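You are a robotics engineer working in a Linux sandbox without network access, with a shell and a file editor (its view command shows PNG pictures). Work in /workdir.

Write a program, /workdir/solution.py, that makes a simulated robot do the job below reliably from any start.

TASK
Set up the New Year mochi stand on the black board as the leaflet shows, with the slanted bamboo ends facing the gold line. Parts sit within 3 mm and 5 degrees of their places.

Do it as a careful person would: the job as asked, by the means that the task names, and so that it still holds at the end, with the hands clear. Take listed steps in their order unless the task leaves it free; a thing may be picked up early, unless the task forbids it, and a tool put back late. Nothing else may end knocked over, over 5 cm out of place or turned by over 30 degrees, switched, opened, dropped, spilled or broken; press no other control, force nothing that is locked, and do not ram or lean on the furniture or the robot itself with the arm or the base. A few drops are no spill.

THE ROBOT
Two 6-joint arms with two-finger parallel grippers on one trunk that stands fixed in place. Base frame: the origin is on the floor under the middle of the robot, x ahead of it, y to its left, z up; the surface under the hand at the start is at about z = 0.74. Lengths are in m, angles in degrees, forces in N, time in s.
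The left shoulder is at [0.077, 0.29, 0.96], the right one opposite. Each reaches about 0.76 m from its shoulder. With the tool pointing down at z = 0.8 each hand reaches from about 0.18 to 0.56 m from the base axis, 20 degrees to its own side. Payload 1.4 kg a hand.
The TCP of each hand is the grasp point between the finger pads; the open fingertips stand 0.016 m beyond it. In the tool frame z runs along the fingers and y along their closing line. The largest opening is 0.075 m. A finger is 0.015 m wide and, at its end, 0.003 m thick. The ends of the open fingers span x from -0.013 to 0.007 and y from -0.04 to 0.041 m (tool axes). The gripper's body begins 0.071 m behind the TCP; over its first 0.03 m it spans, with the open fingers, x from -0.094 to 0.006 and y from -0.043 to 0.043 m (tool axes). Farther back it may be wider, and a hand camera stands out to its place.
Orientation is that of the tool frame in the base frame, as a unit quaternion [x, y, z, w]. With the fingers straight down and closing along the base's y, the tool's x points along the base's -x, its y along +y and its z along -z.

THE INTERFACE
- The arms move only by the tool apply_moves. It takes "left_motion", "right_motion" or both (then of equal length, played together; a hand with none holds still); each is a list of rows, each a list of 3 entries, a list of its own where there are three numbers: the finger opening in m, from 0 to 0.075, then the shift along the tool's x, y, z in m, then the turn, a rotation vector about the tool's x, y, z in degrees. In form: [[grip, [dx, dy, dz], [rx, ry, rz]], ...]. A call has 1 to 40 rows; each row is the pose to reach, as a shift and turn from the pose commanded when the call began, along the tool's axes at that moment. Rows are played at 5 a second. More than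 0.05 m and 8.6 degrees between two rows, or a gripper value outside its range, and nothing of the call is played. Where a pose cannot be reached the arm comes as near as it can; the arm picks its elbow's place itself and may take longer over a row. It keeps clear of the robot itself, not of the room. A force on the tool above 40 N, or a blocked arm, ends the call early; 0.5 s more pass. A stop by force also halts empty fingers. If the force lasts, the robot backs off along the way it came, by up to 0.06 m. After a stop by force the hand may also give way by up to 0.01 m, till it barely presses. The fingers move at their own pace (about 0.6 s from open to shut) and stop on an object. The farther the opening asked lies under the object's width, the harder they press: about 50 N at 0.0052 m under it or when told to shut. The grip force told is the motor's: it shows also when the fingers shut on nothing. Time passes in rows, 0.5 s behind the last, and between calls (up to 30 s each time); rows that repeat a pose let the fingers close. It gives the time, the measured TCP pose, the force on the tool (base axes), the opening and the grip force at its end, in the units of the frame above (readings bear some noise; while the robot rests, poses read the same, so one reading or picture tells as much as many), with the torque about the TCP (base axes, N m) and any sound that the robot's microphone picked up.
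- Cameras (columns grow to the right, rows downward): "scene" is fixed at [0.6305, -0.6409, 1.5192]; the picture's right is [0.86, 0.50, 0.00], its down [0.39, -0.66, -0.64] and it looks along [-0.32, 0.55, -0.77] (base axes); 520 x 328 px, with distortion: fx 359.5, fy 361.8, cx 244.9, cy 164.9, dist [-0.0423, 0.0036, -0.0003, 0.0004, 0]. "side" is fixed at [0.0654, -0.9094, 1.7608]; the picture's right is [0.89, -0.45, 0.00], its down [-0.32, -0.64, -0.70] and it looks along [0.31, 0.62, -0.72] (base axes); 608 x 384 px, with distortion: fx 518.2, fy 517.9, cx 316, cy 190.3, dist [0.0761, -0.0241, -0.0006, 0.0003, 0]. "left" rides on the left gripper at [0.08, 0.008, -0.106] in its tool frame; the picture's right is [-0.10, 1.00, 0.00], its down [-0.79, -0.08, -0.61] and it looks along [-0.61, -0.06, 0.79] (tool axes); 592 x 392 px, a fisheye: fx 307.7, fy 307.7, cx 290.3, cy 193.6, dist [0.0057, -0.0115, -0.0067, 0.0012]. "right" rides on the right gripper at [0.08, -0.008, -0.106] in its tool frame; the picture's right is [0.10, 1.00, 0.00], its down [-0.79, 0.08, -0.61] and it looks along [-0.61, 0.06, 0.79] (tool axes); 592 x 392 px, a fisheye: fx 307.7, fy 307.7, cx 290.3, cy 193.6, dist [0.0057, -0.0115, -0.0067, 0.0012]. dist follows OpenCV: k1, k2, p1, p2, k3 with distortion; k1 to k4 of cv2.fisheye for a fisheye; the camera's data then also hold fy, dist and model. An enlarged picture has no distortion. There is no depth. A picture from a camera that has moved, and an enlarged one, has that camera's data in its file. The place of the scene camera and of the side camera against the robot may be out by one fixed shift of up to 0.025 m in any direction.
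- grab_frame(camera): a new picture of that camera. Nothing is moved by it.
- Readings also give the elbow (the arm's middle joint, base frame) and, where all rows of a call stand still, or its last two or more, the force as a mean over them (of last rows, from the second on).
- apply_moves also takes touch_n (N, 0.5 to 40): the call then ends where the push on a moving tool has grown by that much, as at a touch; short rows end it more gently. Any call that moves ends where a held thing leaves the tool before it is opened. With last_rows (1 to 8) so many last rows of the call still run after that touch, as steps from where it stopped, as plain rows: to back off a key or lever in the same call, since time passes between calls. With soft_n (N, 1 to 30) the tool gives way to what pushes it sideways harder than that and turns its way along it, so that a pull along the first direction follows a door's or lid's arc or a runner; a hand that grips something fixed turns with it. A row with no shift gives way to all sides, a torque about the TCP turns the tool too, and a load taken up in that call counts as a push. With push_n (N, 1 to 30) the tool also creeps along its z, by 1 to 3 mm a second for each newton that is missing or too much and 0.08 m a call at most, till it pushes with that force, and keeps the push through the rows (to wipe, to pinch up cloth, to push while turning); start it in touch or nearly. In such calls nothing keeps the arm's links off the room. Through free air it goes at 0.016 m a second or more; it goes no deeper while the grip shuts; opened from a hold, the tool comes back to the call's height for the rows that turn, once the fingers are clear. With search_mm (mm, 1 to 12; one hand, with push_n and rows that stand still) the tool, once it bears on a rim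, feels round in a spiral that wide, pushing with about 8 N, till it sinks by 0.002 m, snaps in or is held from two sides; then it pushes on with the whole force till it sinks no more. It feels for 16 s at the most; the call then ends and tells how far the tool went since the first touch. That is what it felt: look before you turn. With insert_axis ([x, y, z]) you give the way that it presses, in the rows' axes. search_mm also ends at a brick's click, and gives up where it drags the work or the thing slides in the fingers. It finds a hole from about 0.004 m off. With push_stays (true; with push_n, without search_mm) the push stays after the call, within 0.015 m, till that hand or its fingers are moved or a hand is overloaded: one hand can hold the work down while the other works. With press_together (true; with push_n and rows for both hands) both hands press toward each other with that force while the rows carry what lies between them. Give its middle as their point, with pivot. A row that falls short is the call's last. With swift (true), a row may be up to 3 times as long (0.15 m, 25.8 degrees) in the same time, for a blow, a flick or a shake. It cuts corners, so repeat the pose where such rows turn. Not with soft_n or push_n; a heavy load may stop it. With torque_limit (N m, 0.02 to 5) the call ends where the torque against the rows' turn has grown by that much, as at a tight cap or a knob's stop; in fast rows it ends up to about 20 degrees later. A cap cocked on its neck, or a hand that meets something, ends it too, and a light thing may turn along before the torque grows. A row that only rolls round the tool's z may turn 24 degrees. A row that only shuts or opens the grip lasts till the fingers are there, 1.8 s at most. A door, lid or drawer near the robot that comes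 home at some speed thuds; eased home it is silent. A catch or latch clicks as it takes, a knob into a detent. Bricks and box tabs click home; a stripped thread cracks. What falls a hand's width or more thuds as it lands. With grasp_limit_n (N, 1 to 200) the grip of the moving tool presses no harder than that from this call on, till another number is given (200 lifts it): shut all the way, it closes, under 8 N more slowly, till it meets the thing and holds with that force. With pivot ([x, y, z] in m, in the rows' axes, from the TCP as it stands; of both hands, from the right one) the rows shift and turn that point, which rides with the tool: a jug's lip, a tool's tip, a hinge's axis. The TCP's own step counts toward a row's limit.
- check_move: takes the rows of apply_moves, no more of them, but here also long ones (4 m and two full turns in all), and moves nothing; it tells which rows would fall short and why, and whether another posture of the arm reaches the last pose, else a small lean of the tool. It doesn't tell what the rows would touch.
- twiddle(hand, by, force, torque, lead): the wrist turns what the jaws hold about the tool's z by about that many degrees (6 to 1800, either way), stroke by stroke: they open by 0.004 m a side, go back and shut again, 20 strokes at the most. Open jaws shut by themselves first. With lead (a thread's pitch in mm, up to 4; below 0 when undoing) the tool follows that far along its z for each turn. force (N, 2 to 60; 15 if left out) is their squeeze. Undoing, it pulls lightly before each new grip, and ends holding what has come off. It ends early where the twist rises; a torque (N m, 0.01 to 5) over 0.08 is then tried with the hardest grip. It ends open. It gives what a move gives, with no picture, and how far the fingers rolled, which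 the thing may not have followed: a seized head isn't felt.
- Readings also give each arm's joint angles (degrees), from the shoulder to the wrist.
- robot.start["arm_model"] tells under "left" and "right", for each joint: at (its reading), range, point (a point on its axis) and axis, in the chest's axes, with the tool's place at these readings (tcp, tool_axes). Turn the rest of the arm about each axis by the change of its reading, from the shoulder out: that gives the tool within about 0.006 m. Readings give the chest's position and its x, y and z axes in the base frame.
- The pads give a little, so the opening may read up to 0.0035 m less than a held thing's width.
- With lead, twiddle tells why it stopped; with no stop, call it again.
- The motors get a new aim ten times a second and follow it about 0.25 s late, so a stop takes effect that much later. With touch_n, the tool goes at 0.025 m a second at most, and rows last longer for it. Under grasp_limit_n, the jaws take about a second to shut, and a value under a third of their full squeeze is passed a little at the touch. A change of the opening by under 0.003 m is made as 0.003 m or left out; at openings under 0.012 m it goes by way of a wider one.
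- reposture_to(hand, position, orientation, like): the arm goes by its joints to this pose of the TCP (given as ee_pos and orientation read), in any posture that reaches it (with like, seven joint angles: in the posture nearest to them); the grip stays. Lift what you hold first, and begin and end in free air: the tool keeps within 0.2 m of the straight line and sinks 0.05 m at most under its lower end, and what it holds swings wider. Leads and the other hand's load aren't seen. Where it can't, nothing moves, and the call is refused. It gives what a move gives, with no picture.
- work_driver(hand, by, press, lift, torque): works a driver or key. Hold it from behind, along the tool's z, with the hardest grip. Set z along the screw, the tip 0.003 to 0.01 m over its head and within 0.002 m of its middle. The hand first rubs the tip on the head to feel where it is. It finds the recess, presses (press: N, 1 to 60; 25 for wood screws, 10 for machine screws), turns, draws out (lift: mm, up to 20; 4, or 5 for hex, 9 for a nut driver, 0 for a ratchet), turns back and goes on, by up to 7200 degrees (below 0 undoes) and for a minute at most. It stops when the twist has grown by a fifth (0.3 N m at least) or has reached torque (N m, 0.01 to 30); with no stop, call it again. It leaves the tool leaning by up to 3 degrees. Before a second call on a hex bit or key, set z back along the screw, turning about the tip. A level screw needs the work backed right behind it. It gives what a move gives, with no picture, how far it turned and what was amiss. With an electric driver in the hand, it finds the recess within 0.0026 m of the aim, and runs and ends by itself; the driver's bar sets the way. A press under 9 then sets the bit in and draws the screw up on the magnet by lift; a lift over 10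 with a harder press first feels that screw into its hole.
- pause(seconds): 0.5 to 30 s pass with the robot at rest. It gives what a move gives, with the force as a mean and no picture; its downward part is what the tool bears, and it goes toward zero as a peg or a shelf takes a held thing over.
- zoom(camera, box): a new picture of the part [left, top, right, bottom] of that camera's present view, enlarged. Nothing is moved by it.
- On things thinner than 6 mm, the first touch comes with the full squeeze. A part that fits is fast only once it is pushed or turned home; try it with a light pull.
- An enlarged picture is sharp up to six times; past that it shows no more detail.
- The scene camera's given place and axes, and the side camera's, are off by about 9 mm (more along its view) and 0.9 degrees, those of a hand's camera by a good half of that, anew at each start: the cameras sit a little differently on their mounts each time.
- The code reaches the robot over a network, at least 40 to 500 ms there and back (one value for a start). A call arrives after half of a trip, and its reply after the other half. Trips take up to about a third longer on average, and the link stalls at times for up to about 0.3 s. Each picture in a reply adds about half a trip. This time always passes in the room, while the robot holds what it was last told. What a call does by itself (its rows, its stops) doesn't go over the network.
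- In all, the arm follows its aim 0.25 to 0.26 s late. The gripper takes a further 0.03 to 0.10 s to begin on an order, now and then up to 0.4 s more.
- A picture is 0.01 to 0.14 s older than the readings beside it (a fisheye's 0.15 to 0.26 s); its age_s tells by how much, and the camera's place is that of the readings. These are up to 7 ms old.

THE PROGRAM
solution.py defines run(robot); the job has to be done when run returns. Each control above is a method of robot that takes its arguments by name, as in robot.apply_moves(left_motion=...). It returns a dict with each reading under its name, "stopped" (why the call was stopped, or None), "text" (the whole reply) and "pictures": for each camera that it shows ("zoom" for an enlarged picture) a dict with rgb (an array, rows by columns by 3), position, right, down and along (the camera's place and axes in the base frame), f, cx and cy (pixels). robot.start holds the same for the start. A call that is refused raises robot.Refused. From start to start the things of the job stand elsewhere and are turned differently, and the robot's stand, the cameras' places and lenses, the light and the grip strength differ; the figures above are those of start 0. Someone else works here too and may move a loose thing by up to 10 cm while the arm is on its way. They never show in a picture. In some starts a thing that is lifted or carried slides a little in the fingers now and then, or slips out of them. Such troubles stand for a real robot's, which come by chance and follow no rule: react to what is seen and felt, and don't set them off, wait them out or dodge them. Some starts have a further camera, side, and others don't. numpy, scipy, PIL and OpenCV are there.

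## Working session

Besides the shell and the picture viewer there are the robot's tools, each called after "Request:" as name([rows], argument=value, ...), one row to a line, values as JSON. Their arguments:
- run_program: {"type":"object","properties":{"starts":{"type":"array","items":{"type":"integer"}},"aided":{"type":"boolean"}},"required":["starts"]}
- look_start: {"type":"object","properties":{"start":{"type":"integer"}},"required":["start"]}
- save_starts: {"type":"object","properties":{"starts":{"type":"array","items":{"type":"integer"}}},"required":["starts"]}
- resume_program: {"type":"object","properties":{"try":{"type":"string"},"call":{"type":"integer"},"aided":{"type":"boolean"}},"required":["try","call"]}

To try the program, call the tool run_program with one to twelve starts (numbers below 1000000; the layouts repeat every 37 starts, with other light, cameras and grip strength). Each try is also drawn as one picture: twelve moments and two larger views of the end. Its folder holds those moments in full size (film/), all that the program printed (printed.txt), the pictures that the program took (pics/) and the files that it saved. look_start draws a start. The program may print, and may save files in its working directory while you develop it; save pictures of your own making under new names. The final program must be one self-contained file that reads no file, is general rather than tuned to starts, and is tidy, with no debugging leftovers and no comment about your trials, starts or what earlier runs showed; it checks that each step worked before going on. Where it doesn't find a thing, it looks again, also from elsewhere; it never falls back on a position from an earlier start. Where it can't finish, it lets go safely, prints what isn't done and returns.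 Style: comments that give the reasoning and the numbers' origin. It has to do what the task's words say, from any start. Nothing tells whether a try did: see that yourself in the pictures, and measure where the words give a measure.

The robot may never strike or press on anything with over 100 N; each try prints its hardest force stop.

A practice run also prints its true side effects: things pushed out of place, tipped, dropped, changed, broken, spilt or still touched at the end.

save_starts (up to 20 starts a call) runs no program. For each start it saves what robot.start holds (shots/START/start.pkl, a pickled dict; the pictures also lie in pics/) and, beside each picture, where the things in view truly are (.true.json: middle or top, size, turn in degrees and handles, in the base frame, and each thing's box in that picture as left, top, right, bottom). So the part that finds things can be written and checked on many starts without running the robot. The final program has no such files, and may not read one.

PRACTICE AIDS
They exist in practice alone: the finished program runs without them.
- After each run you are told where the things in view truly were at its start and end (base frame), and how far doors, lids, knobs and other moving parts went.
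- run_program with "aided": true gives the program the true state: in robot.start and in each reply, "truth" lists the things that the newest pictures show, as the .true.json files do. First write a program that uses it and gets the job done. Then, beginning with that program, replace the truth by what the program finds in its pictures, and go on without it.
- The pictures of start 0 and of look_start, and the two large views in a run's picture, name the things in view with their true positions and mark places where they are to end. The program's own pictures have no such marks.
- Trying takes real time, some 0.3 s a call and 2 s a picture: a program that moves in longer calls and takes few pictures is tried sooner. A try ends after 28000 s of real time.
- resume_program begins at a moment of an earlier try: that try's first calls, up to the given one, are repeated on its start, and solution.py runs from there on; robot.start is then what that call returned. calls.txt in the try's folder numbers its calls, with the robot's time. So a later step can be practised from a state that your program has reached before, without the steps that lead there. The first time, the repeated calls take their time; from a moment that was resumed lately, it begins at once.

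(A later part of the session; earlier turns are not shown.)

```bash
cd /workdir; cat src/00* src/10* src/20* 2>/dev/null
```

```text
import collections
import itertools

import cv2
import numpy as np
from scipy.spatial import ConvexHull
from scipy.spatial.transform import Rotation

MM = 0.001
DEG = np.pi / 180
TABLE_Z = 0.74
UP = np.array([0.0, 0.0, 1.0])
FAR = 0.04  # distances beyond this don't matter


class Trouble(Exception):
    """A step did not work; the text says what was seen or felt."""


class Lost(Trouble):
    def __init__(self, part, how):
        super().__init__(f"the {part.name} {how}")
        self.part = part


# ---------------------------------------------------------------- poses and solids

def unit(v):
    return v / np.maximum(np.linalg.norm(v, axis=-1, keepdims=True), 1e-12)


def wrap(angle, period=2 * np.pi):
    return (angle + period / 2) % period - period / 2


def rotm(v):
    return Rotation.from_rotvec(v).as_matrix()


def rotv(R):
    return Rotation.from_matrix(R).as_rotvec()


def turn(axis, angle):
    """Rotation about base axis 0, 1 or 2; the angle may be an array."""
    angle = np.asarray(angle, float)
    R = np.zeros(angle.shape + (3, 3))
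    i, j = (axis + 1) % 3, (axis + 2) % 3
    R[..., axis, axis] = 1
    R[..., i, i] = R[..., j, j] = np.cos(angle)
    R[..., j, i] = np.sin(angle)
    R[..., i, j] = -R[..., j, i]
    return R


def pose(R=np.eye(3), p=(0, 0, 0)):
    p = np.asarray(p, float)
    T = np.zeros(np.broadcast_shapes(R.shape[:-2], p.shape[:-1]) + (4, 4))
    T[..., :3, :3], T[..., :3, 3], T[..., 3, 3] = R, p, 1
    return T


def standing(x, y, z, yaw=0.0):
    return pose(turn(2, yaw), (x, y, z))


def yaw_of(T):
    return np.arctan2(T[..., 1, 0] - T[..., 0, 1], T[..., 0, 0] + T[..., 1, 1])


def lean_of(T):
    return np.arccos(np.clip(T[..., 2, 2], -1, 1))


def inv(T):
    return np.linalg.inv(T)


def apply(T, P):
    return P @ np.swapaxes(T[..., :3, :3], -1, -2) + (T[:3, 3] if T.ndim == 2 else T[..., None, :3, 3])


def shifted(T, d):
    return pose(T[..., :3, :3], T[..., :3, 3] + d)


def nudged(T, d):
    """T moved by d[:3] and turned about its own origin by d[3:], both in the outer frame's axes."""
    return pose(rotm(d[..., 3:]) @ T[..., :3, :3], T[..., :3, 3] + d[..., :3])


def offset(A, B):
    """The nudge that takes pose B to pose A."""
    R = A[..., :3, :3] @ np.swapaxes(B[..., :3, :3], -1, -2)
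    v = rotv(R.reshape(-1, 3, 3)).reshape(R.shape[:-1])
    return np.concatenate([A[..., :3, 3] - B[..., :3, 3], v], -1)


def near(A, B, mm, degrees):
    d = offset(A, B)
    return np.linalg.norm(d[:3]) < mm * MM and np.linalg.norm(d[3:]) < degrees * DEG


class Solid:
    """A convex body, kept as its bounding planes, for lines of sight and for clearance."""

    def __init__(self, points):
        hull = ConvexHull(np.asarray(points, float))
        self.points, self.faces = hull.points, hull.simplices
        self.face_planes, self.neighbours = hull.equations, hull.neighbors
        self.planes = hull.equations[np.unique(hull.equations.round(5), axis=0, return_index=True)[1]]
        self.low, self.high = self.points.min(0), self.points.max(0)

    def distance(self, P):
        """A lower bound of the distance to the body, negative inside."""
        beyond = np.linalg.norm(np.maximum(np.maximum(self.low - P, P - self.high), 0), axis=-1)
        planes = (P @ self.planes[:, :3].T + self.planes[:, 3]).max(-1)
        return np.where(beyond > 0, np.maximum(planes, beyond), planes)

    def hides(self, eye, P, grow):
        """Which sight lines from eye to P pass through the body, grown by that much."""
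        middle, radius = (self.low + self.high) / 2 - eye, np.linalg.norm(self.high - self.low) / 2 + 2 * abs(grow)
        hidden = (unit(P - eye) @ middle) ** 2 > middle @ middle - radius ** 2  # only lines through its bounding ball can
        if hidden.any():
            a = self.planes[:, :3] @ eye + self.planes[:, 3] - grow
            b = (P[hidden] - eye) @ self.planes[:, :3].T
            t = -a / np.where(np.abs(b) < 1e-12, 1e-12, b)
            hidden[hidden] = np.where(b <= -1e-12, t, 0).max(1, initial=0) < np.where(b > -1e-12, t, 1).min(1, initial=1)
        return hidden

    def outline(self, eye):
        """The edges between faces that turn toward the eye and faces that don't: ends and outward directions."""
        front = self.face_planes[:, :3] @ eye + self.face_planes[:, 3] > 0
        face, corner = np.nonzero(front[:, None] & ~front[self.neighbours])
        outward = unit(self.face_planes[face, :3] + self.face_planes[self.neighbours[face, corner], :3])
        return self.points[self.faces[face, (corner + 1) % 3]], self.points[self.faces[face, (corner + 2) % 3]], outward

    def surface(self, step):
        """Points spread over the surface, about one step apart."""
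        found = []
        for a, b, c in self.points[self.faces]:
            n = int(np.ceil(max(np.linalg.norm(a - b), np.linalg.norm(b - c), np.linalg.norm(a - c)) / step * 1.5))
            i, j = np.triu_indices(n + 1)
            found.append((np.outer(i, a) + np.outer(j - i, b) + np.outer(n - j, c)) / n)
        found = np.vstack(found)
        keep = np.unique(np.floor(found / step), axis=0, return_index=True)[1]
        return np.vstack([self.points[np.unique(self.faces)], found[keep]])


def cuboid(x, y, z):
    """A box from its three spans in mm."""
    return Solid(MM * np.array([(a, b, c) for a in x for b in y for c in z]))


def lathe(profile, centre=(0, 0), sides=12):
    """A round body about an upright axis, from (radius, height) pairs in mm."""
    angles = np.arange(sides) * 2 * np.pi / sides
    return Solid(MM * np.array([(centre[0] + r * np.cos(a), centre[1] + r * np.sin(a), z)
                                for r, z in profile for a in angles]))


def distances(points, needs, bodies):
    """For stacks of points that each need some room: the least distance to the table and to each body."""
    x, y, z = (np.ascontiguousarray(c).ravel() for c in np.moveaxis(points, -1, 0))
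    needs, count = np.broadcast_to(needs, points.shape[:-1]).ravel(), points.shape[-2]
    found = np.full((len(x) // count, len(bodies) + 1), FAR)
    found[:, 0] = np.minimum((z - TABLE_Z - needs).reshape(-1, count).min(1), FAR)
    for column, (T, solids) in enumerate(bodies, 1):
        corners = apply(T, np.vstack([solid.points for solid in solids]))
        low, high = corners.min(0) - FAR - needs.max(), corners.max(0) + FAR + needs.max()
        near = np.nonzero((y > low[1]) & (y < high[1]) & (z < high[2]) & (x > low[0]) & (x < high[0]))[0]
        local = apply(inv(T), np.c_[x[near], y[near], z[near]])
        for solid in solids:
            close = np.all(np.maximum(solid.low - local, local - solid.high) < (FAR + needs[near])[:, None], 1)
            np.minimum.at(found[:, column], near[close] // count, solid.distance(local[close]) - needs[near[close]])
    return found.reshape(points.shape[:-2] + (-1,))

# ---------------------------------------------------------------- the arm's kinematics and its errors

# Link lengths, worked out from robot.start["arm_model"].
SHOULDER_OUT, UPPER_ARM, FOREARM, WRIST_DROP = 0.020, 0.264, np.array([0.245, 0, 0.060]), 0.074
WRIST_TO_TCP = np.array([0.044, 0, 0.1663])
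JOINTS = [0, 1, 3, 4, 5, 6]  # the third of the seven readings is a dummy
FINGERS_DOWN = np.diag([-1.0, 1.0, -1.0])


class Kinematics:
    """Closed-form kinematics of one arm; every method takes stacks of joint vectors or poses."""

    def __init__(self, start, side):
        model = start["arm_model"][side]
        self.sign = 1 if side == "right" else -1
        self.base = np.array([*model["point"][0][:2], model["point"][1][2] + start["chest position"][2]])
        self.low, self.high = np.array(model["range"])[JOINTS].T * DEG

    def links(self, q):
        """The tool's pose, a point on each joint's axis, and the axes."""
        q1, q2, q3, q4, q5, q6 = np.moveaxis(q, -1, 0)
        plane = turn(2, self.sign * q1)
        pitched = plane @ turn(1, q2 + q3 + q4 - np.pi)
        shoulder = self.base + SHOULDER_OUT * plane[..., 0]
        elbow = shoulder + UPPER_ARM * (plane @ turn(1, q2))[..., 2]
        wrist = elbow + plane @ turn(1, q2 + q3 - np.pi / 2) @ FOREARM
        hand = wrist - WRIST_DROP * pitched[..., 2]
        R = pitched @ turn(0, self.sign * (np.pi / 2 - q5)) @ turn(2, -self.sign * q6) @ FINGERS_DOWN
        points = np.stack([shoulder * 0 + self.base, shoulder, elbow, wrist, hand, hand], -2)
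        axes = np.stack([self.sign * plane[..., 2], plane[..., 1], plane[..., 1], plane[..., 1],
                         -self.sign * pitched[..., 0], self.sign * R[..., 2]], -2)
        return pose(R, hand + R @ WRIST_TO_TCP), points, axes

    def forward(self, q):
        return self.links(q)[0]

    def jacobian(self, q, point):
        _, points, axes = self.links(q)
        return np.vstack([np.cross(axes, point - points).T, axes.T])

    def inverse(self, T):
        """Joint angles, elbow up; beyond reach the arm comes out straight, outside its range."""
        R = T[..., :3, :3]
        hand = T[..., :3, 3] - R @ WRIST_TO_TCP - self.base
        swing = np.arctan2(hand[..., 1], hand[..., 0])
        L = turn(2, -swing) @ R @ FINGERS_DOWN
        pitch = np.arctan2(L[..., 0, 2], L[..., 2, 2])
        side = -np.arcsin(np.clip(L[..., 1, 2], -1, 1))
        roll = np.arctan2(L[..., 1, 0], L[..., 1, 1])
        out = np.hypot(hand[..., 0], hand[..., 1]) - SHOULDER_OUT + WRIST_DROP * np.sin(pitch)
        high = hand[..., 2] + WRIST_DROP * np.cos(pitch)
        fore = np.linalg.norm(FOREARM)
        bend = np.arccos(np.clip((out ** 2 + high ** 2 - UPPER_ARM ** 2 - fore ** 2) / (2 * UPPER_ARM * fore), -1, 1))
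        q2 = np.arctan2(out, high) - np.arctan2(fore * np.sin(bend), UPPER_ARM + fore * np.cos(bend))
        q3 = bend + np.arctan2(FOREARM[2], FOREARM[0])
        q3 = np.where(bend > 0, q3, -1.0)
        return np.stack([self.sign * swing, q2, q3, pitch + np.pi - q2 - q3,
                         np.pi / 2 - self.sign * side, -self.sign * roll], -1)

    def room(self, q):
        """Least angle left to a joint's end, or to the straight elbow (14 degrees), where the arm is singular."""
        return np.minimum(np.minimum(q - self.low, self.high - q).min(-1), q[..., 2] - 20 * DEG)

    def weight_torque(self, q):
        """Torque of gravity at each joint, from rough link masses in kg; only its trend matters."""
        T, points, axes = self.links(q)
        middles = [(points[..., i, :] + points[..., i + 1, :]) / 2 for i in (1, 2, 3)]
        masses = zip((1.5, 1.0, 0.45, 0.4, 0.8), middles + [points[..., 5, :], T[..., :3, :] @ [-0.038, 0, -0.1, 1]])
        torque = np.zeros(np.shape(q))
        for n, (mass, centre) in enumerate(masses, 2):
            arms = centre[..., None, :] - points[..., :n, :]
            torque[..., :n] += (np.cross(arms, -9.81 * mass * UP) * axes[..., :n, :]).sum(-1)
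        return torque
```

```bash
cd /workdir; cat src/30* src/40*
```

```text
# The arm's errors, with what is known of them beforehand (mean, spread). They were identified by
# watching the board from many postures. The offsets and the camera's seat change at every start.
OFFSET, GIVE, BACKLASH, SEAT, STAND = (slice(n, n + 6) for n in range(0, 30, 6))
ERROR_MEAN = np.r_[np.zeros(6),
                   np.array([0, -0.04, -0.015, -0.19, -0.3, -0.12]) * DEG,   # per N m on the joint
                   np.array([-0.19, -0.05, 0, 0, -0.07, -0.06]) * DEG,
                   np.zeros(6),
                   np.array([0, 0, 0, 0, -1.0 * DEG, 0])]
ERROR_SPREAD = np.r_[np.array([0.5, 0.6, 0.6, 2.5, 2.5, 2.5]) * DEG,
                     np.array([0.02, 0.02, 0.02, 0.1, 0.1, 0.1]) * DEG,
                     np.full(6, 0.07 * DEG),
                     [5 * MM] * 3, [0.5 * DEG] * 3,
                     [2 * MM] * 3, [0.3 * DEG] * 3]
STIFFNESS = np.array([80.0, 80, 80, 10, 10, 10])  # N m per radian of lag, from the force readings
OPEN = 0.075


def camera_seat(sign):
    """The hand camera in the tool frame, as the task gives it; columns: right, down, along."""
    axes = np.array([[0.0978 * sign, -0.7867, -0.6096], [0.9952, 0.0775 * sign, 0.0596 * sign], [0, -0.6125, 0.7905]])
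    return pose(Rotation.from_matrix(axes).as_matrix(), (0.08, -0.008 * sign, -0.106))


class Arm:
    """Moves one arm in true joint angles, making up for its friction and for the errors of its readings."""

    def __init__(self, robot, side):
        self.robot, self.side = robot, side
        self.kin = Kinematics(robot.start, side)
        self.errors = ERROR_MEAN.copy()
        self.drift = np.eye(4)  # what the calibration leaves over in the present posture, as a look at the board tells
        self.grip = OPEN
        self.load, self.hold, self.span = None, None, None  # a held part, its pose in the tool frame, its width there
        self.read(robot.start)
        self.aim, self.way, self.astray = self.q.copy(), np.zeros(6), True

    def read(self, reply):
        side = self.side
        self.reported = pose(Rotation.from_quat(reply[side + "_orientation"]).as_matrix(), reply[side + "_ee_pos"])
        self.width, self.squeeze = reply[side + "_gripper_width"], reply[side + "_grasp_force"]
        # Joint readings are rounded to 0.1 degrees; the tool's place, read to 0.1 mm, refines them.
        q = np.array(reply[side + "_joint angles"])[JOINTS] * DEG
        weight = 1 / np.array([1e-4] * 3 + [6e-4] * 3)
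        J = np.vstack([self.kin.jacobian(q, self.reported[:3, 3]) * weight[:, None], np.eye(6) / 5e-4])
        miss = np.r_[offset(self.reported, self.kin.forward(q)) * weight, np.zeros(6)]
        self.q = q + np.linalg.lstsq(J, miss, rcond=None)[0]

    # The error model. Errors may be a stack, for the calibration's derivatives.

    def slack(self, q, lag, errors):
        """True minus read joint angles: the gears give, and take up their play, with the torque they carry."""
        torque = STIFFNESS * lag - self.kin.weight_torque(q)
        return (errors[..., OFFSET] + errors[..., GIVE] * torque
                + errors[..., BACKLASH] * np.tanh(torque / (0.002 * STIFFNESS)))

    def stand(self, errors):
        return nudged(pose(p=self.kin.base), errors[..., STAND]) @ pose(p=-self.kin.base)

    def seat(self, errors=None):
        return nudged(camera_seat(self.kin.sign), (self.errors if errors is None else errors)[..., SEAT])

    def joints(self):
        return self.q + self.slack(self.q, self.aim - self.q, self.errors)

    def tool(self, joints=None):
        return self.drift @ self.stand(self.errors) @ self.kin.forward(self.joints() if joints is None else joints)

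    def joints_for(self, T):
        return self.kin.inverse(inv(self.drift @ self.stand(self.errors)) @ T)

    def room(self, joints):
        return self.kin.room(joints - self.errors[OFFSET])

    def lag(self, q, way):
        """How far a joint that turns this way comes to rest behind its aim; measured, about 0.25 degrees scatter."""
        load = np.abs(self.kin.weight_torque(q))
        band = np.array([0.48, 0.4, 0.9, 0.55, 0.52, 0.8]) + np.array([0, 0.12, 0, 0.5, 2.6, 0]) * load
        return (np.array([0, -0.32, -0.1, -0.2, 0, 0]) + way * band) * DEG

    def aim_for(self, joints, way):
        lag = self.lag(joints, way)
        return joints - self.slack(joints, lag, self.errors) + lag

    # Motion

    def reposture(self, T):
        """A move to an absolute pose, after which the aim is known again."""
        self.aim = self.aim_for(self.joints_for(T), 0)
        T = self.kin.forward(self.aim)
        self.read(self.robot.reposture_to(hand=self.side, position=T[:3, 3].tolist(),
                                          orientation=Rotation.from_matrix(T[:3, :3]).as_quat().tolist(),
                                          like=np.insert(self.aim / DEG, 2, 0).tolist()))
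        self.way, self.astray = np.zeros(6), False

    def play(self, aims, **options):
        """Sends joint aims as rows, split to keep within a row's limits. Returns why it was stopped, if it was."""
        rows = [self.aim]
        for aim in aims:
            step = offset(self.kin.forward(aim), self.kin.forward(rows[-1]))
            parts = int(max(np.linalg.norm(step[:3]) / 0.046, np.linalg.norm(step[3:]) / (8 * DEG))) + 1
            rows += list(np.linspace(rows[-1], aim, parts + 1)[1:])
        for first in range(1, len(rows), 40):
            steps = inv(self.kin.forward(self.aim)) @ self.kin.forward(np.array(rows[first:first + 40]))
            motion = [[float(self.grip), T[:3, 3].tolist(), (rotv(T[:3, :3]) / DEG).tolist()] for T in steps]
            reply = self.robot.apply_moves(**{self.side + "_motion": motion}, **options)
            self.read(reply)
            self.aim = rows[first:first + 40][-1]
            stopped = reply["stopped"] or ("short by" in reply["text"] and "a row fell short")
            if stopped:
                self.aim, self.way, self.astray = self.q.copy(), np.zeros(6), "now the measured one" not in stopped
                return stopped
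        return None

    def follow(self, path, rest=0):
        """Runs through true joint angles, each aim led by the lag; a joint with nothing to do is left alone."""
        if self.room(np.asarray(path)).min() < -3 * DEG:
            raise Trouble("the way leads out of the arm's reach")
        at, aim, aims = self.joints(), self.aim, []
        start, way = at, self.way
        surplus = aim - self.aim_for(at, way)  # the friction here beyond the model; it fades within a few degrees
        for goal in path:
            turns = np.abs(goal - at) > 0.04 * DEG
            surplus = np.where(turns & (np.sign(goal - at) != way), 0, surplus)
            way, at = np.where(turns, np.sign(goal - at), way), np.where(turns, goal, at)
            aim = np.where(turns, self.aim_for(goal, way) + surplus * np.exp(-np.abs(at - start) / (3 * DEG)), aim)
            aims.append(np.clip(aim, self.kin.low + 0.1 * DEG, self.kin.high - 0.1 * DEG))
        self.way = way
        return self.play(aims + aims[-1:] * rest)

    def travel(self, corners, speed=25 * DEG, rest=3):
        """Goes through joint angles, from the first, easing in and out."""
        gone = np.r_[0, np.cumsum(np.abs(np.diff(corners, axis=0) * (1, 1, 1, 0.7, 0.7, 0.7)).max(1))]
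        along = gone[-1] * eased(int(gone[-1] / speed * 5) + 2)
        return self.follow(np.array([np.interp(along, gone, angles) for angles in np.transpose(corners)]).T, rest)

    def line(self, T, speed=0.1, rest=2):
        return self.follow(self.joints_for(between(self.tool(), T, speed)), rest)

    def nudge(self, goal, point, tolerance):
        """One small correction of the tool, judged at a point of it. Every joint that moves adds its scatter,
        twice as much if it has to reverse, so the set of joints that promises the least error is taken."""
        at, tool = self.joints(), self.tool()
        miss = offset(goal @ pose(p=point), tool @ pose(p=point)) / tolerance
        J = self.kin.jacobian(at, apply(self.kin.forward(at), point)) / tolerance[:, None]
        best, least = None, np.inf
        for chosen in itertools.product((0, 1), repeat=6):
            if any(chosen):
                step = np.linalg.lstsq(J * chosen, miss, rcond=None)[0]
                scatter = chosen * np.where(np.sign(step) == self.way, 0.12, 0.24) * DEG * (1, 1.5, 1.5, 1, 1, 1)
                cost = np.sum((miss - J @ step) ** 2) + np.sum((J * scatter) ** 2)
                if cost < least:
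                    best, least = step, cost
        return self.follow([at + best], rest=3)

    def settle(self, goal, point, tolerance, tries=6):
        """Corrects until the point is within the tolerances (three shifts, three turns) of its goal."""
        for _ in range(tries):
            if np.all(np.abs(offset(goal @ pose(p=point), self.tool() @ pose(p=point))) < tolerance):
                break
            self.nudge(goal, point, tolerance)

    def approach(self, T, rest=2):
        """A straight move whose last 25 mm are slow: that lands within a millimetre, where a fast one overshoots by two."""
        start = self.tool()
        slow = nudged(T, offset(start, T) * min(1, 0.025 / np.linalg.norm(start[:3, 3] - T[:3, 3])))
        return self.follow(self.joints_for(np.vstack([between(start, slow, 0.06), between(slow, T, 0.012)])), rest)

    def feels_load(self):
        """Empty fingers shut all the way; the thinnest part reads 2.2 mm."""
        return self.width > 1.2 * MM

    def set_grip(self, opening, rows=2, **options):
        self.grip = opening
        return self.play([self.aim] * rows, **options)


def eased(rows):
    share = np.linspace(0, 1, rows + 1)[1:]
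    return (share + share ** 2 * (3 - 2 * share)) / 2


def between(A, B, speed):
    """Poses on the straight way from A to B, five a second, easing in and out."""
    step = offset(B, A)
    rows = int(max(np.linalg.norm(step[:3]) / speed, np.linalg.norm(step[3:]) / (25 * DEG)) * 5) + 2
    return nudged(A, eased(rows)[:, None] * step)


# ---------------------------------------------------------------- pictures, and fitting a shape's edges to them

# How the logarithm of (red, green, blue) changes from outside an edge to inside it. Ratios of
# colours don't change with the light, the exposure or the camera's colour cast.
LIGHT, DARK, RED, GREEN, WARM, COOL, PALE, ANY = range(8)
CONTRAST = np.array([[0.4, 0.4, 0.2], [-0.4, -0.4, -0.2], [1.2, -1.2, 0], [-1.5, 1.5, 0],
                     [1, 0, -1], [-1, 0, 1], [-0.4, 0, 1.1], [0, 0, 0]])
GAMMA = 1.7  # with this, blurred edges lie where they should


class View:
    """A picture with its lens, the camera's pose, and the things that may stand in the way."""

    def __init__(self, picture, camera, screens=()):
        self.rgb = np.asarray(picture["rgb"])
        self.camera, self.screens = camera, list(screens)
        self.f = np.array([picture["f"], picture.get("fy", picture["f"])])
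        self.centre = np.array([picture["cx"], picture["cy"]])
        self.dist = np.r_[picture.get("dist", []), np.zeros(5)][:5]
        self.fisheye = picture.get("model") == "fisheye"
        self.blurred = {0: (self.rgb.astype(np.float32) / 255) ** GAMMA}

    @property
    def eye(self):
        return self.camera[:3, 3]

    def distortion(self, r):
        k = self.dist
        return np.polyval([k[3], k[2], k[1], k[0], 1] if self.fisheye else [k[4], k[1], k[0], 1], np.minimum(r * r, 2))

    def project(self, P):
        C = (P - self.eye) @ self.camera[:3, :3]
        side = np.hypot(C[..., 0], C[..., 1]) + 1e-12
        r = np.arctan2(side, C[..., 2]) if self.fisheye else side / np.maximum(C[..., 2], 1e-4)
        return C[..., :2] * (r * self.distortion(r) / side)[..., None] * self.f + self.centre

    def rays(self, uv):
        xy = (uv - self.centre) / self.f
        r = seen = np.linalg.norm(xy, axis=-1, keepdims=True)
        for _ in range(6):
            r = seen / self.distortion(r)
        angle = r if self.fisheye else np.arctan(r)
        return np.concatenate([unit(xy) * np.sin(angle), np.cos(angle)], -1) @ self.camera[:3, :3].T

    def on_level(self, uv, z):
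        rays = self.rays(uv)
        return self.eye + rays * (z - self.eye[2]) / np.minimum(rays[..., 2:], -1e-3)

    def shows(self, P, ignore=None):
        """Which points lie in the picture (a fisheye's is a disc of 57 degrees) with nothing known before them."""
        uv, size = self.project(P), self.rgb.shape[1::-1]
        shown = np.all((uv > 3) & (uv < np.array(size) - 4), -1)
        shown &= unit(P - self.eye) @ self.camera[:3, 2] > np.cos(57 * DEG)
        for owner, T, solids, grow in self.screens:
            if owner is not ignore and shown.any():
                back = inv(T)
                for solid in solids:
                    shown[shown] = ~solid.hides(apply(back, self.eye), apply(back, P[shown]), grow)
        return shown

    def colours(self, uv, blur=0):
        """Linear colours at an array (rows, columns, 2) of pixels, from the picture blurred by 0, 1, 2, 4... pixels."""
        level = 0 if blur < 0.7 else 2 ** int(round(np.log2(max(blur, 1))))
        if level not in self.blurred:
            self.blurred[level] = cv2.GaussianBlur(self.blurred[0], None, level)
        return cv2.remap(self.blurred[level], uv.astype(np.float32), None, cv2.INTER_LINEAR,
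                         borderMode=cv2.BORDER_REPLICATE)


def logs(colours):
    return np.log(colours + 0.012) / GAMMA  # the floor keeps the grain of black areas down


def edge_points(a, b, outward, kind, step):
    """Points one step apart along the lines from a to b; each row: place, direction, outward direction, kind."""
    lengths = np.linalg.norm(b - a, axis=1)
    ends = np.cumsum(lengths)
    along = np.arange(step / 2, lengths.sum(), step)
    i = np.searchsorted(ends, along)
    direction = unit(b - a)[i]
    return np.c_[b[i] - direction * (ends[i] - along)[:, None], direction, outward[i], np.full(len(i), kind)]


def figure(corners, kind, step=2, hollow=False):
    """The border of a flat convex figure, given in mm; the kind tells how its inside (or, if hollow, its outside) looks."""
    a = np.asarray(corners, float) * MM
    b = np.roll(a, -1, 0)
    away, along = a - a.mean(0), unit(b - a)
    outward = unit(away - along * (away * along).sum(1)[:, None])
    return edge_points(a, b, -outward if hollow else outward, kind, step * MM)


def rectangle(x, y, z):
    return [(x[0], y[0], z), (x[1], y[0], z), (x[1], y[1], z), (x[0], y[1], z)]


def ellipse(centre, u, v, sides=48):
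    angles = np.arange(sides)[:, None] * 2 * np.pi / sides
    return centre + np.cos(angles) * u + np.sin(angles) * v


class Shape:
    """What a thing looks like: painted or sharp edges, bodies whose outlines show, and the solids it is made of."""

    def __init__(self, solids, marks=(), outlines=(), step=2):
        self.solids, self.outlines, self.step = solids, outlines, step * MM
        self.marks = np.vstack([np.zeros((0, 10)), *marks])
        self.corners = np.vstack([solid.points for solid in solids])

    def edges(self, view, T):
        """The edge points that the view should show if the shape stands at T, and what share that is of all."""
        eye = apply(inv(T), view.eye)
        E = np.vstack([self.marks[:0]] + [edge_points(*body.outline(eye), kind, self.step) for body, kind in self.outlines])
        E = E[(E[:, 2] > self.corners[:, 2].min() + 0.1 * MM) | (E[:, 8] > -0.2)]  # a foot is lost in its shadow
        if np.linalg.norm(eye) / view.f[0] > 0.3 * MM:
            E = E[(E[:, 9] != PALE) | (E[:, 8] > -0.05)]  # and so is a white underside, unless much enlarged
        E = np.vstack([self.marks, E])
        for solid in self.solids:
            E = E[~solid.hides(eye, E[:, :3], -0.15 * MM)]
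        E = np.c_[apply(T, E[:, :3]), E[:, 3:6] @ T[:3, :3].T, E[:, 6:9] @ T[:3, :3].T, E[:, 9]]
        shown = view.shows(E[:, :3], self)
        return E[shown], shown.sum() / max(len(E), 1)


class Sighting:
    """The picture's profiles across a shape's expected edges, and how the edges would shift with its pose."""
    TAPS = np.arange(-16, 17)

    def __init__(self, view, shape, T, reach, seat=np.eye(4)):
        E, self.share = shape.edges(view, T @ seat)
        P, self.kind = E[:, :3], E[:, 9].astype(int)
        self.uv = view.project(P)
        shift = np.stack([view.project(P + d) - self.uv for d in np.eye(3) * 1e-5], -1) * 1e5
        along = unit(np.einsum("nij,nj->ni", shift, E[:, 3:6]))
        across = along[:, ::-1] * [-1, 1]
        self.across = across * np.sign(np.einsum("ni,nij,nj->n", across, shift, E[:, 6:9]) + 1e-9)[:, None]
        gain = np.einsum("ni,nij->nj", self.across, shift)
        self.count = len(E)
        if self.count < 12:
            return
        # Offsets count in pixels, or in the shapes' own accuracy of 0.35 mm where a pixel is finer than that.
        grain = max(1, 0.35 * MM * np.linalg.norm(gain, axis=1).mean())
        self.J = np.c_[gain, np.cross(P - T[:3, 3], gain)] / grain
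        self.step = max(0.5, 2.5 * np.sqrt(np.mean(np.sum((self.J * reach) ** 2, 1))) / 14)
        pitch = self.step * grain
        taps = self.uv[:, None] + self.TAPS[:, None] * pitch * self.across[:, None]
        self.profile = sum(view.colours(taps + k * pitch * 2 * along[:, None], 0.7 * pitch) for k in (-1, 0, 1)) / 3
        change = self.slope(logs(self.profile))
        wanted = np.einsum("ntc,nc->nt", change, CONTRAST[self.kind])
        other = np.linalg.norm(change, axis=2) * np.where(self.kind >= PALE, 0.6, 0.12)[:, None]
        self.strength = np.maximum(wanted, other)  # an edge of another kind counts too, but far less

    @staticmethod
    def slope(values):
        return values[:, :-4] + values[:, 1:-3] / 2 - values[:, 3:-1] / 2 - values[:, 4:]

    def vote(self, nudges):
        """How well each nudge of the pose lays the edges on changes of the right kind."""
        merit = self.strength / (self.strength + 0.25)
        taps = np.clip(np.rint(self.J @ nudges.T / self.step).astype(int) + 14, 0, 28)
        return np.take_along_axis(merit, taps, 1).mean(0)

    def nearest(self):
        """For each point: the offset of the best edge near it, in pixels, and how clear that edge is (0 to 1)."""
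        s, rows = self.strength, np.arange(self.count)
        peak = np.zeros(s.shape, bool)
        peak[:, 2:-2] = (s[:, 2:-2] >= s[:, 1:-3]) & (s[:, 2:-2] > s[:, 3:-1])
        rank = peak * np.sqrt(s) * np.exp(-(self.TAPS[2:-2] / 8.0) ** 2)
        j = np.clip(rank.argmax(1), 2, 26)
        clear = np.clip(s[rows, j] * peak[rows, j] / 0.15 - 0.2, 0, 1)
        # The logarithm draws an edge toward its dark side, so its exact place comes from the linear colours.
        change = self.slope(self.profile)
        linear = np.einsum("ntc,nc->nt", change, change[rows, j])
        for _ in range(2):
            j = np.clip(j + np.argmax([linear[rows, j + k] for k in (-1, 0, 1)], 0) - 1, 1, 27)
        a, b, c = (linear[rows, j + k] for k in (-1, 0, 1))
        return (j - 14 + np.clip((a - c) / np.minimum(2 * (a - 2 * b + c), -1e-12), -1, 1)) * self.step, clear


Fit = collections.namedtuple("Fit", "pose information quality count share")
TRIALS = np.random.default_rng(0).normal(size=(1500, 6)) * np.linspace(0, 1.3, 1500)[:, None] ** 0.3


def fit(views, shape, T, spread, riders=()):
    """The shape's pose, from a guess that is off by about the spread (three shifts, three turns).
    Riders are further shapes, with their poses on it.
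    Votes over random nudges find the right edges; robust least squares then lays the shape on them.
    The quality is the share of the expected edge points that have a clear edge within a pixel."""
    guess, prior, reach = T, np.diag(1 / np.square(spread)), np.array(spread, float)
    fine_rounds = 0
    while fine_rounds < 3:
        sightings = [Sighting(view, member, T, reach, seat) for view in views for member, seat in [(shape, np.eye(4)), *riders]]
        sightings = [s for s in sightings if s.count >= 12]
        if not sightings:
            return Fit(T, np.zeros((6, 6)), 0.0, 0, 0.0)
        if max(s.step for s in sightings) > 0.5:
            nudges = TRIALS * reach
            strayed = (offset(T, guess) + nudges) / spread
            votes = np.average([s.vote(nudges) for s in sightings], 0, [s.count for s in sightings])
            votes -= 0.002 * np.sum(strayed ** 2, 1)
            T = nudged(T, nudges[np.argsort(votes)[-5:]].mean(0))
        else:
            J, d = np.vstack([s.J for s in sightings]), np.zeros(6)
            found, clear = np.hstack([s.nearest() for s in sightings])
            for scale in (3, 2, 1.4, 1, 1)[2 * (fine_rounds > 0):]:
                weight = clear / (1 + ((found - J @ d) / scale) ** 2) ** 2
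                information = J.T @ (J * weight[:, None])
                trust = max(1, len(J) / 60) * prior  # neighbouring points err together, so only some 60 count
                d = np.linalg.solve(information + trust, J.T @ (weight * found) - trust @ offset(T, guess))
            T, fine_rounds = nudged(T, d), fine_rounds + 1
        reach *= 0.5
    return Fit(T, information, np.mean(clear * (np.abs(found - J @ d) < 1)), len(J), max(s.share for s in sightings))


def spread(across, up, lean, yaw):
    """Uncertainty of a pose, from mm and degrees."""
    return np.array([across * MM, across * MM, up * MM, lean * DEG, lean * DEG, yaw * DEG])


def climb(views, shape, T, spread, riders=()):
    """Fits again from each result for as long as that helps, which carries a poor guess farther."""
    best = fit(views, shape, T, spread, riders)
    for _ in range(3):
        found = best if best.quality > 0.85 else fit(views, shape, best.pose, spread, riders)
        if found.quality < best.quality + 0.02:
            break
        best = found
    return best


# A patch of colour that gives a thing away: weights that make its colour, as against the table's,
# exceed 1; its height over the thing's foot in mm; and the least and most area it shows, in mm squared.
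Patch = collections.namedtuple("Patch", "colour height areas")
IS_RED, IS_WHITE, IS_ORANGE = CONTRAST[RED] / 0.55, CONTRAST[PALE] / 0.55, CONTRAST[WARM] / 0.33
IS_GREEN, IS_DARK = np.array([-1, 2, -1]) / 0.45, CONTRAST[DARK] / 0.25


def patches(view, patch, foot):
    """Where the foot would be for each such patch in the view. Dark patches are not sought on known things."""
    table = np.mgrid[0.3:0.62:0.02, -0.5:0.5:0.02, TABLE_Z:1].reshape(3, -1).T
    table = table[view.shows(table)]
    if not len(table):
        return table
    colour = logs(view.blurred[0]) - np.median(logs(view.colours(view.project(table)[None], 2))[0], 0)
    mask = (colour @ patch.colour > 1).astype(np.uint8)
    if patch.colour is IS_DARK:
        v, u = np.nonzero(mask)
        mask[v, u] = view.shows(view.on_level(np.c_[u, v], foot - 0.01))
        mask = cv2.morphologyEx(mask, cv2.MORPH_OPEN, np.ones((3, 3)))
    size = 9 if patch.colour is IS_DARK or patch.height > 100 else 3  # joins a pedestal's faces, a fan's ribs
    _, _, stats, middles = cv2.connectedComponentsWithStats(cv2.morphologyEx(mask, cv2.MORPH_CLOSE, np.ones((size, size))))
    P = view.on_level(middles, foot + patch.height * MM)
    areas = stats[:, cv2.CC_STAT_AREA] * (np.linalg.norm(P - view.eye, axis=1) / view.f[0] / MM) ** 2
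    return P[(areas > patch.areas[0]) & (areas < patch.areas[1])] - patch.height * MM * UP
```

```bash
cd /workdir; cat src/50* src/60*
```

```text
# ---------------------------------------------------------------- the things and the hand
# Sizes are in mm, measured in close pictures from several sides. A part's origin is the middle of
# its foot, and its axes are the board's once it stands in its place: x away from the gold line.

def square(half, z):
    return rectangle((-half, half), (-half, half), z)


def circle(radius, z, x=0, y=0):
    return ellipse([x, y, z], [radius, 0, 0], [0, radius, 0])


def quarters(points):
    return [np.array(points, float) @ turn(2, k * np.pi / 2).T for k in range(4)]


def octagon(half, corner, z):
    return np.vstack(quarters([(half, -corner, z), (half, corner, z)]))


def stroke(a, b, outward, kind, step=2):
    return edge_points(MM * np.array([a]), MM * np.array([b]), unit(np.array([outward], float)), kind, step * MM)


def board_shape():
    """The origin is the middle of the red block, on the board's top face."""
    slab = cuboid((-70, 82), (-130, 130), (-22, 0))
    block = Solid(MM * np.vstack([square(22.2, 0), square(22.2, 8.6), square(21, 10)]))
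    gold = [figure(circle(r, 0.5, y=y), WARM, 3, hollow=r < 22) for y in (-98, 98) for r in (24.1, 19.9)]
    gold += [figure(rectangle((-64.1, -59.7), (-122.2, 122.2), 0.5), WARM, 4)]
    gold += [figure(rectangle((62, 70.2), y, 0.5), WARM) for y in ((7.6, 20.1), (-20.1, -7.6))]
    return Shape([slab, block], gold, [(block, RED), (slab, COOL)], 3)


def pedestal_shape():
    section = (28, 0), (28, 48), (24.4, 48), (23.05, 47.2), (23.05, 0)
    walls = [Solid(MM * wall) for wall in quarters([(x, s * x, z) for s in (1, -1) for x, z in section])]
    marks = [figure(square(28, 48), LIGHT), figure(square(23.05, 47.2), LIGHT, hollow=True)]
    marks += [figure(dot, RED, 1.5) for dot in quarters(ellipse([28.2, 0, 24], [0, 9.1, 0], [0, 0, 9.1]))]
    marks += [stroke(a, b, a * [1, 1, 0], ANY) for a, b in quarters([(28, 28, 2), (28, 28, 46)])]
    return Shape(walls, marks)


def dish_shape():
    outer, inner = octagon(52, 36.4, 26), octagon(48.7, 33.95, 26)
    walls = [Solid(MM * np.array([(x, y, z) for x, y, _ in (outer[i - 1], outer[i], inner[i - 1], inner[i])
                                  for z in (8.2, 26)])) for i in range(8)]
    floor = Solid(MM * np.vstack([octagon(52, 36.4, 8.2), octagon(52, 36.4, 11.9)]))
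    marks = [figure(outer, LIGHT, 3), figure(inner, LIGHT, 3, hollow=True), figure(octagon(52, 36.4, 8.2), ANY, 3)]
    marks += [figure(np.vstack(quarters([(r, 0, 12.4)])), RED, 3, hollow=r < 40) for r in (47.4, 39)]
    return Shape(walls + [floor, cuboid((-22, 22), (-22, 22), (0, 8.2))], marks)


def mochi_shape(radius, height):
    """Two quarter ellipses that meet at 0.45 of the height, between a flat foot and a flat top."""
    arc = np.linspace(0, np.pi / 2, 7)
    profile = [(0.89 + 0.11 * np.cos(a), 0.45 - 0.375 * np.sin(a)) for a in arc[::2]]
    profile += [(0.52 + 0.48 * np.cos(a), 0.45 + 0.567 * np.sin(a)) for a in arc[1:]]
    body = lathe(np.array(profile) * (radius, height), sides=40)
    return Shape([body], outlines=[(body, PALE)], step=1.5)


def squashed(shape, direction, ratio):
    """A mochi in the grip: it narrows along the closing line and keeps its other sizes."""
    body = Solid(shape.corners @ (np.eye(3) - (1 - ratio) * np.outer(direction, direction)))
    return Shape([body], outlines=[(body, PALE)], step=1.5)


def orange_shape():
    body = lathe([(9.7, 0), (15.4, 9.9), (15.55, 15.75), (12.6, 22.65), (8.4, 24.5)], sides=40)
    leaf = Solid(MM * np.array([(s * half, -along, z) for along, half in ((0, 0), (5, 4.05), (11.1, 3.6), (15.1, 0))
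                                for s in (1, -1) for z in (25.8, 26.4)]))
    return Shape([body, leaf], outlines=[(body, WARM), (leaf, GREEN)], step=1)


def posy_shape():
    pot = lathe([(18, 0), (18, 29.4), (17.3, 30.1)], sides=32)
    stalks, marks = [], [figure(circle(16.9, 30.3), GREEN)]
    for z, way in itertools.product((13.5, 22.5), (1, -1)):  # the two cords round the pot
        marks.append(figure(circle(18.3, z + way), DARK))
        marks[-1][:, 6:9] = way * UP
    for middle in (6.9, 0, 92.3), (-4.16, 6.62, 74.3), (-4.16, -6.62, 62.3):
        def cut(r, middle=np.array(middle)):
            return ellipse(middle, [r, 0, 1.486 * r], [0, r, 0], 24)
        stalks.append(Solid(MM * np.vstack([cut(6.1), cut(6.1) * [1, 1, 0] + [0, 0, 30.1]])))
        marks += [figure(cut(r) + [0, 0, 0.2], LIGHT, 1.5, hollow=r < 5) for r in (6, 3.76)]
    return Shape([pot] + stalks, marks, [(stalk, GREEN) for stalk in stalks] + [(pot, ANY)])


FAN_HUB = np.array([0, 0, 108.3])


def fan_shape():
    """The leaf has ten ribs, red and gold by turns, with the two middle ones red."""
    angles = np.linspace(-65, 65, 11) * DEG
    rim = FAN_HUB + 52 * np.c_[0 * angles, np.sin(angles), np.cos(angles)]
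    leaf = Solid(MM * np.vstack([np.vstack([rim, FAN_HUB]) + [x, 0, 0] for x in (1.5, -1.5)]))
    stem = cuboid((-2, 2), (-5, 5), (0, 116))
    marks = [stroke(0.7 * FAN_HUB + 0.3 * rim[i] + [x, 0, 0], rim[i] + [x, 0, 0],
                    way * np.array([0, np.cos(angles[i]), -np.sin(angles[i])]), RED, 3)
             for x in (1.6, -1.6) for i, way in zip((1, 2, 3, 4, 6, 7, 8, 9), itertools.cycle((1, -1)))]
    return Shape([leaf, stem], marks, [(leaf, WARM), (stem, RED)])


def holder_shape():
    stone = cuboid((-28, 28), (-33, 33), (0, 34))
    return Shape([stone], outlines=[(stone, COOL)])


def leaflet_shape():
    tent = Solid(MM * np.array([(x, y, z) for y in (-210, 210) for x, z in ((-96.5, 0), (96.5, 0), (0, 265))]))
    face = [(-95.8, -210, 2), (-95.8, 210, 2), (0, 210, 265), (0, -210, 265)]
    return Shape([tent], [figure(np.array(face) - [0.5, 0, 0], PALE, 6)])


# The hand, in the tool frame. The fingers are given shut; the first lies on the side of +y.
FINGER_SECTIONS = (16, -6.4, 2.7), (-11.3, -25, 7.5), (-38, -46, 18.7), (-57, -94, 26), (-72, -94, 26)  # z, back, thickness
FINGERS = [[Solid(MM * np.array([(x, side * y, z) for z, back, thick in sections for x in (7, back) for y in (0, thick)]))
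            for sections in (FINGER_SECTIONS[:2], FINGER_SECTIONS[1:3], FINGER_SECTIONS[2:])] for side in (1, -1)]
PALM = [cuboid((-94, 8), (-44, 44), (-100, -70)), lathe([(32, -200), (32, -100)], (-44, 0), 8)]
CAMERA = [cuboid((-10, 102), (-24, 24), (-150, -103))]


def fingers_shape():
    """The outline of the open fingers, as their own camera sees it."""
    path = np.array([(-41.3, 37.5, -35), (-6.4, 37.5, 15.9), (7, 37.5, 15.5), (7, 40.2, 15.5), (7, 45, -11.3), (7, 54.9, -35)])
    outward = np.array([(-1, 0, 1), (0, 0, 1), (0, 0, 1), (0, 3, 1), (0, 3, 1)])
    marks = [stroke(path[i] * mirror, path[i + 1] * mirror, outward[i] * mirror, DARK, step)
             for mirror in ((1, 1, 1), (1, -1, 1)) for i, step in enumerate((2, 0.8, 0.4, 1.5, 1.5))]
    return Shape(PALM, marks)


def hand_points():
    """Points on the hand for clearance: the place with shut fingers, the side to which it moves as they open, and
    the room it needs, which grows away from the fingertips, as the error of the hand's direction does."""
    groups = [(solid.surface(step), side) for finger, side in zip(FINGERS, (1, -1))
              for solid, step in zip(finger, (6 * MM, 12 * MM, 24 * MM))]
    groups += [(solid.surface(24 * MM), 0) for solid in PALM + CAMERA]
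    points = np.vstack([group for group, _ in groups])
    sides = np.concatenate([np.full(len(group), side) for group, side in groups])
    return points, np.outer(sides, (0, 1, 0)), 0.06 * np.linalg.norm(points - (0, 0, 0.012), axis=1)


HAND_POINTS, HAND_SIDES, HAND_ROOM = hand_points()


# ---------------------------------------------------------------- the parts and how to hold them

GAP = 7 * MM  # between each open finger and the part


def opening_for(width):
    return np.minimum(width + 2 * GAP, OPEN)


def pinch(point, heading, tilt, depth, floor=0):
    """The tool's pose for a grip at a point of a part (mm), that deep between the pads. The fingers close
    level, across the heading, and lean that far along it (degrees); their tips stay above the floor."""
    R = turn(2, heading * DEG) @ turn(1, -tilt * DEG) @ FINGERS_DOWN
    T = pose(R, MM * (np.array(point) - R @ (-0.3 * depth, 0, 16 - depth)))
    lowest = apply(T, MM * np.array([(7, 0, 16), (-6.4, 0, 16)]))[:, 2].min()
    return shifted(T, max(0, floor * MM - lowest) * UP)


def round_grips(width, height, depth, floor, headings, tilts=range(-20, 51, 10)):
    return [(pinch((0, 0, height), heading, tilt, depth, floor), width) for heading in headings for tilt in tilts]


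def dish_grips():
    """The dish is too wide for the hand, so it is held by its wall; the walls at the corners lie farther out."""
    return [(pinch(turn(2, wall * DEG) @ (60.5 if wall % 90 else 50.35, 0, 20), wall + way, tilt, 5, 15), 3.5)
            for wall in range(0, 360, 45) for way in (90, -90) for tilt in range(-20, 51, 10)]


def fan_grips():
    """By the faces of the leaf, from above or from either side; by a corner of it, which leaves room for
    the other hand; or by the stem's edges, which reaches farther."""
    grips = []
    for way, tilt in itertools.product((1, -1), range(-95, 96, 5)):
        for radius, spoke, depth in [(30, np.clip(tilt, -45, 45), 12)] + [(39, 51 * np.sign(tilt), 10)] * (abs(tilt) >= 35):
            grips.append((pinch(FAN_HUB + turn(0, way * spoke * DEG) @ (0, 0, radius), 90 * way, tilt, depth), 3))
    return grips + [(pinch((0, 0, z), heading, tilt, 6), 10) for heading in (0, 180) for z, tilt in ((72, 60), (72, 70), (80, 75))]


class Thing:
    def __init__(self, name, shape, patch=None):
        self.name, self.shape, self.patch, self.pose = name, shape, patch, None
        self.box = np.array(list(itertools.product(*zip(shape.corners.min(0), shape.corners.max(0)))))
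        points = np.vstack([solid.surface(8 * MM) for solid in shape.solids])
        self.points = points[np.unique(np.floor(points / (8 * MM)), axis=0, return_index=True)[1]]


class Part(Thing):
    """A part of the stand. Places: its foot on the board (mm). Turns: how many headings look the same.
    Sink: how deep it goes into or over what carries it (mm). Squeeze: the grip's limit (N)."""

    def __init__(self, name, shape, patch, places, turns, sink, squeeze, grips):
        super().__init__(name, shape, patch)
        self.turns, self.sink, self.squeeze, self.free_shape = turns, sink * MM, squeeze, shape
        self.places = np.array([standing(*MM * np.array(place), k * 2 * np.pi / turns) for place in places for k in range(turns)])
        tools, widths = np.array([T for T, _ in grips]), MM * np.array([width for _, width in grips])
        hands = apply(tools, HAND_POINTS + HAND_SIDES * opening_for(widths)[:, None, None] / 2)
        clear = distances(hands, HAND_ROOM, [(np.eye(4), shape.solids)])[:, 1] > 0
        self.grips, self.widths = tools[clear], widths[clear]
        self.doubts = np.zeros((2, len(self.grips)))  # for each arm and grip; grows when a move with it fails
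        self.middle = self.box.mean(0) * UP
        self.done, self.tries = False, 0

    def alike(self, T, near):
        """Of the poses that look like T, the one whose heading is nearest to another pose's."""
        turned = yaw_of(inv(T) @ near)
        return T @ standing(0, 0, 0, turned - (0 if self.turns > 4 else wrap(turned, 2 * np.pi / self.turns)))


def parts_in_order():
    """The parts in the leaflet's order. Soft food keeps a dent from 7 N on."""
    around = range(0, 360, 18)
    return [Part("pedestal", pedestal_shape(), Patch(IS_DARK, 30, (900, 7000)), [(0, 0, 0)], 4, 10, 25,
                 round_grips(56, 30, 14, 12, range(0, 360, 90))),
            Part("dish", dish_shape(), Patch(IS_WHITE, 13, (700, 4000)), [(0, 0, 40)], 4, 8, 50, dish_grips()),
            Part("large mochi", mochi_shape(29, 23), Patch(IS_WHITE, 12, (900, 3500)), [(0, 0, 51.5)], 20, 0, 3,
                 round_grips(57, 10, 8, 2, around)),
            Part("small mochi", mochi_shape(22, 19), Patch(IS_WHITE, 10, (500, 2200)), [(0, 0, 74.5)], 20, 0, 3,
                 round_grips(43, 8, 7, 1.5, around)),
            Part("orange", orange_shape(), Patch(IS_ORANGE, 11, (200, 1500)), [(0, 0, 93.5)], 1, 0, 4,
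                 round_grips(30, 13, 7, 4, range(18, 378, 36))),
            Part("fan", fan_shape(), Patch(IS_RED, 122, (700, 5500)), [(66, 0, -17)], 1, 17, 50, fan_grips()),
            *(Part("posy", posy_shape(), Patch(IS_GREEN, 52, (300, 2500)), [(0, 98, -7), (0, -98, -7)], 1, 7, 25,
                   round_grips(36, 22, 8, 13, range(0, 360, 15))) for _ in range(2))]


# ---------------------------------------------------------------- calibration

FINGERTIPS = np.array([0, 0, 0.012])


class Calibration:
    """Finds both arms' errors and the board's place together, from pictures of the board and of the fingers."""

    def __init__(self, arms):
        self.arms = arms
        self.records = {arm: [] for arm in arms}
        self.tips = {}

    def add(self, view, found):
        # Edges are good to about 0.5 pixels; the error model itself to 0.25 mm and 0.05 degrees.
        noise = np.linalg.inv(found.information / 0.5 ** 2 + np.eye(6)) + np.diag([0.25 * MM] * 3 + [0.05 * DEG] * 3) ** 2
        self.records[view.arm].append((view.q, view.lag, view.camera, found.pose, np.linalg.cholesky(np.linalg.inv(noise)).T))

    def misfit(self, arm, errors, board):
        """Weighted differences between what the arm saw and what it should have; errors and board are stacks."""
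        parts = [(errors - ERROR_MEAN) / ERROR_SPREAD]
        seat = arm.seat(errors)
        if arm in self.tips:
            parts.append((apply(seat, self.tips[arm][None])[:, 0] - FINGERTIPS) / (0.3 * MM))
        if self.records[arm]:
            q, lag, assumed, seen, weights = map(np.array, zip(*self.records[arm]))
            cameras = arm.stand(errors)[:, None] @ arm.kin.forward(q + arm.slack(q, lag, errors[:, None])) @ seat[:, None]
            miss = np.einsum("nij,knj->kni", weights, offset(assumed @ inv(cameras) @ board[:, None], seen))
            parts.append(miss.reshape(len(errors), -1))
        return np.hstack(parts)

    def solve(self, board):
        """Updates the arms' errors and returns the board's pose."""
        x = np.r_[self.arms[0].errors, self.arms[1].errors, board[:2, 3], yaw_of(board)]
        scale = np.r_[ERROR_SPREAD, ERROR_SPREAD, 0.01, 0.01, 0.05]
        for _ in range(4):
            X = x + np.vstack([np.zeros(len(x)), np.diag(scale) * 1e-3])
            boards = pose(turn(2, X[:, -1]), np.c_[X[:, -3:-1], np.full(len(X), board[2, 3])])
            R = np.hstack([self.misfit(arm, errors, boards) for arm, errors in zip(self.arms, np.split(X[:, :-3], 2, 1))])
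            x = x - scale * np.linalg.lstsq((R[1:] - R[0]).T * 1e3, R[0], rcond=None)[0]
        self.arms[0].errors, self.arms[1].errors = np.split(x[:-3], 2)
        return standing(x[-3], x[-2], board[2, 3], x[-1])
```

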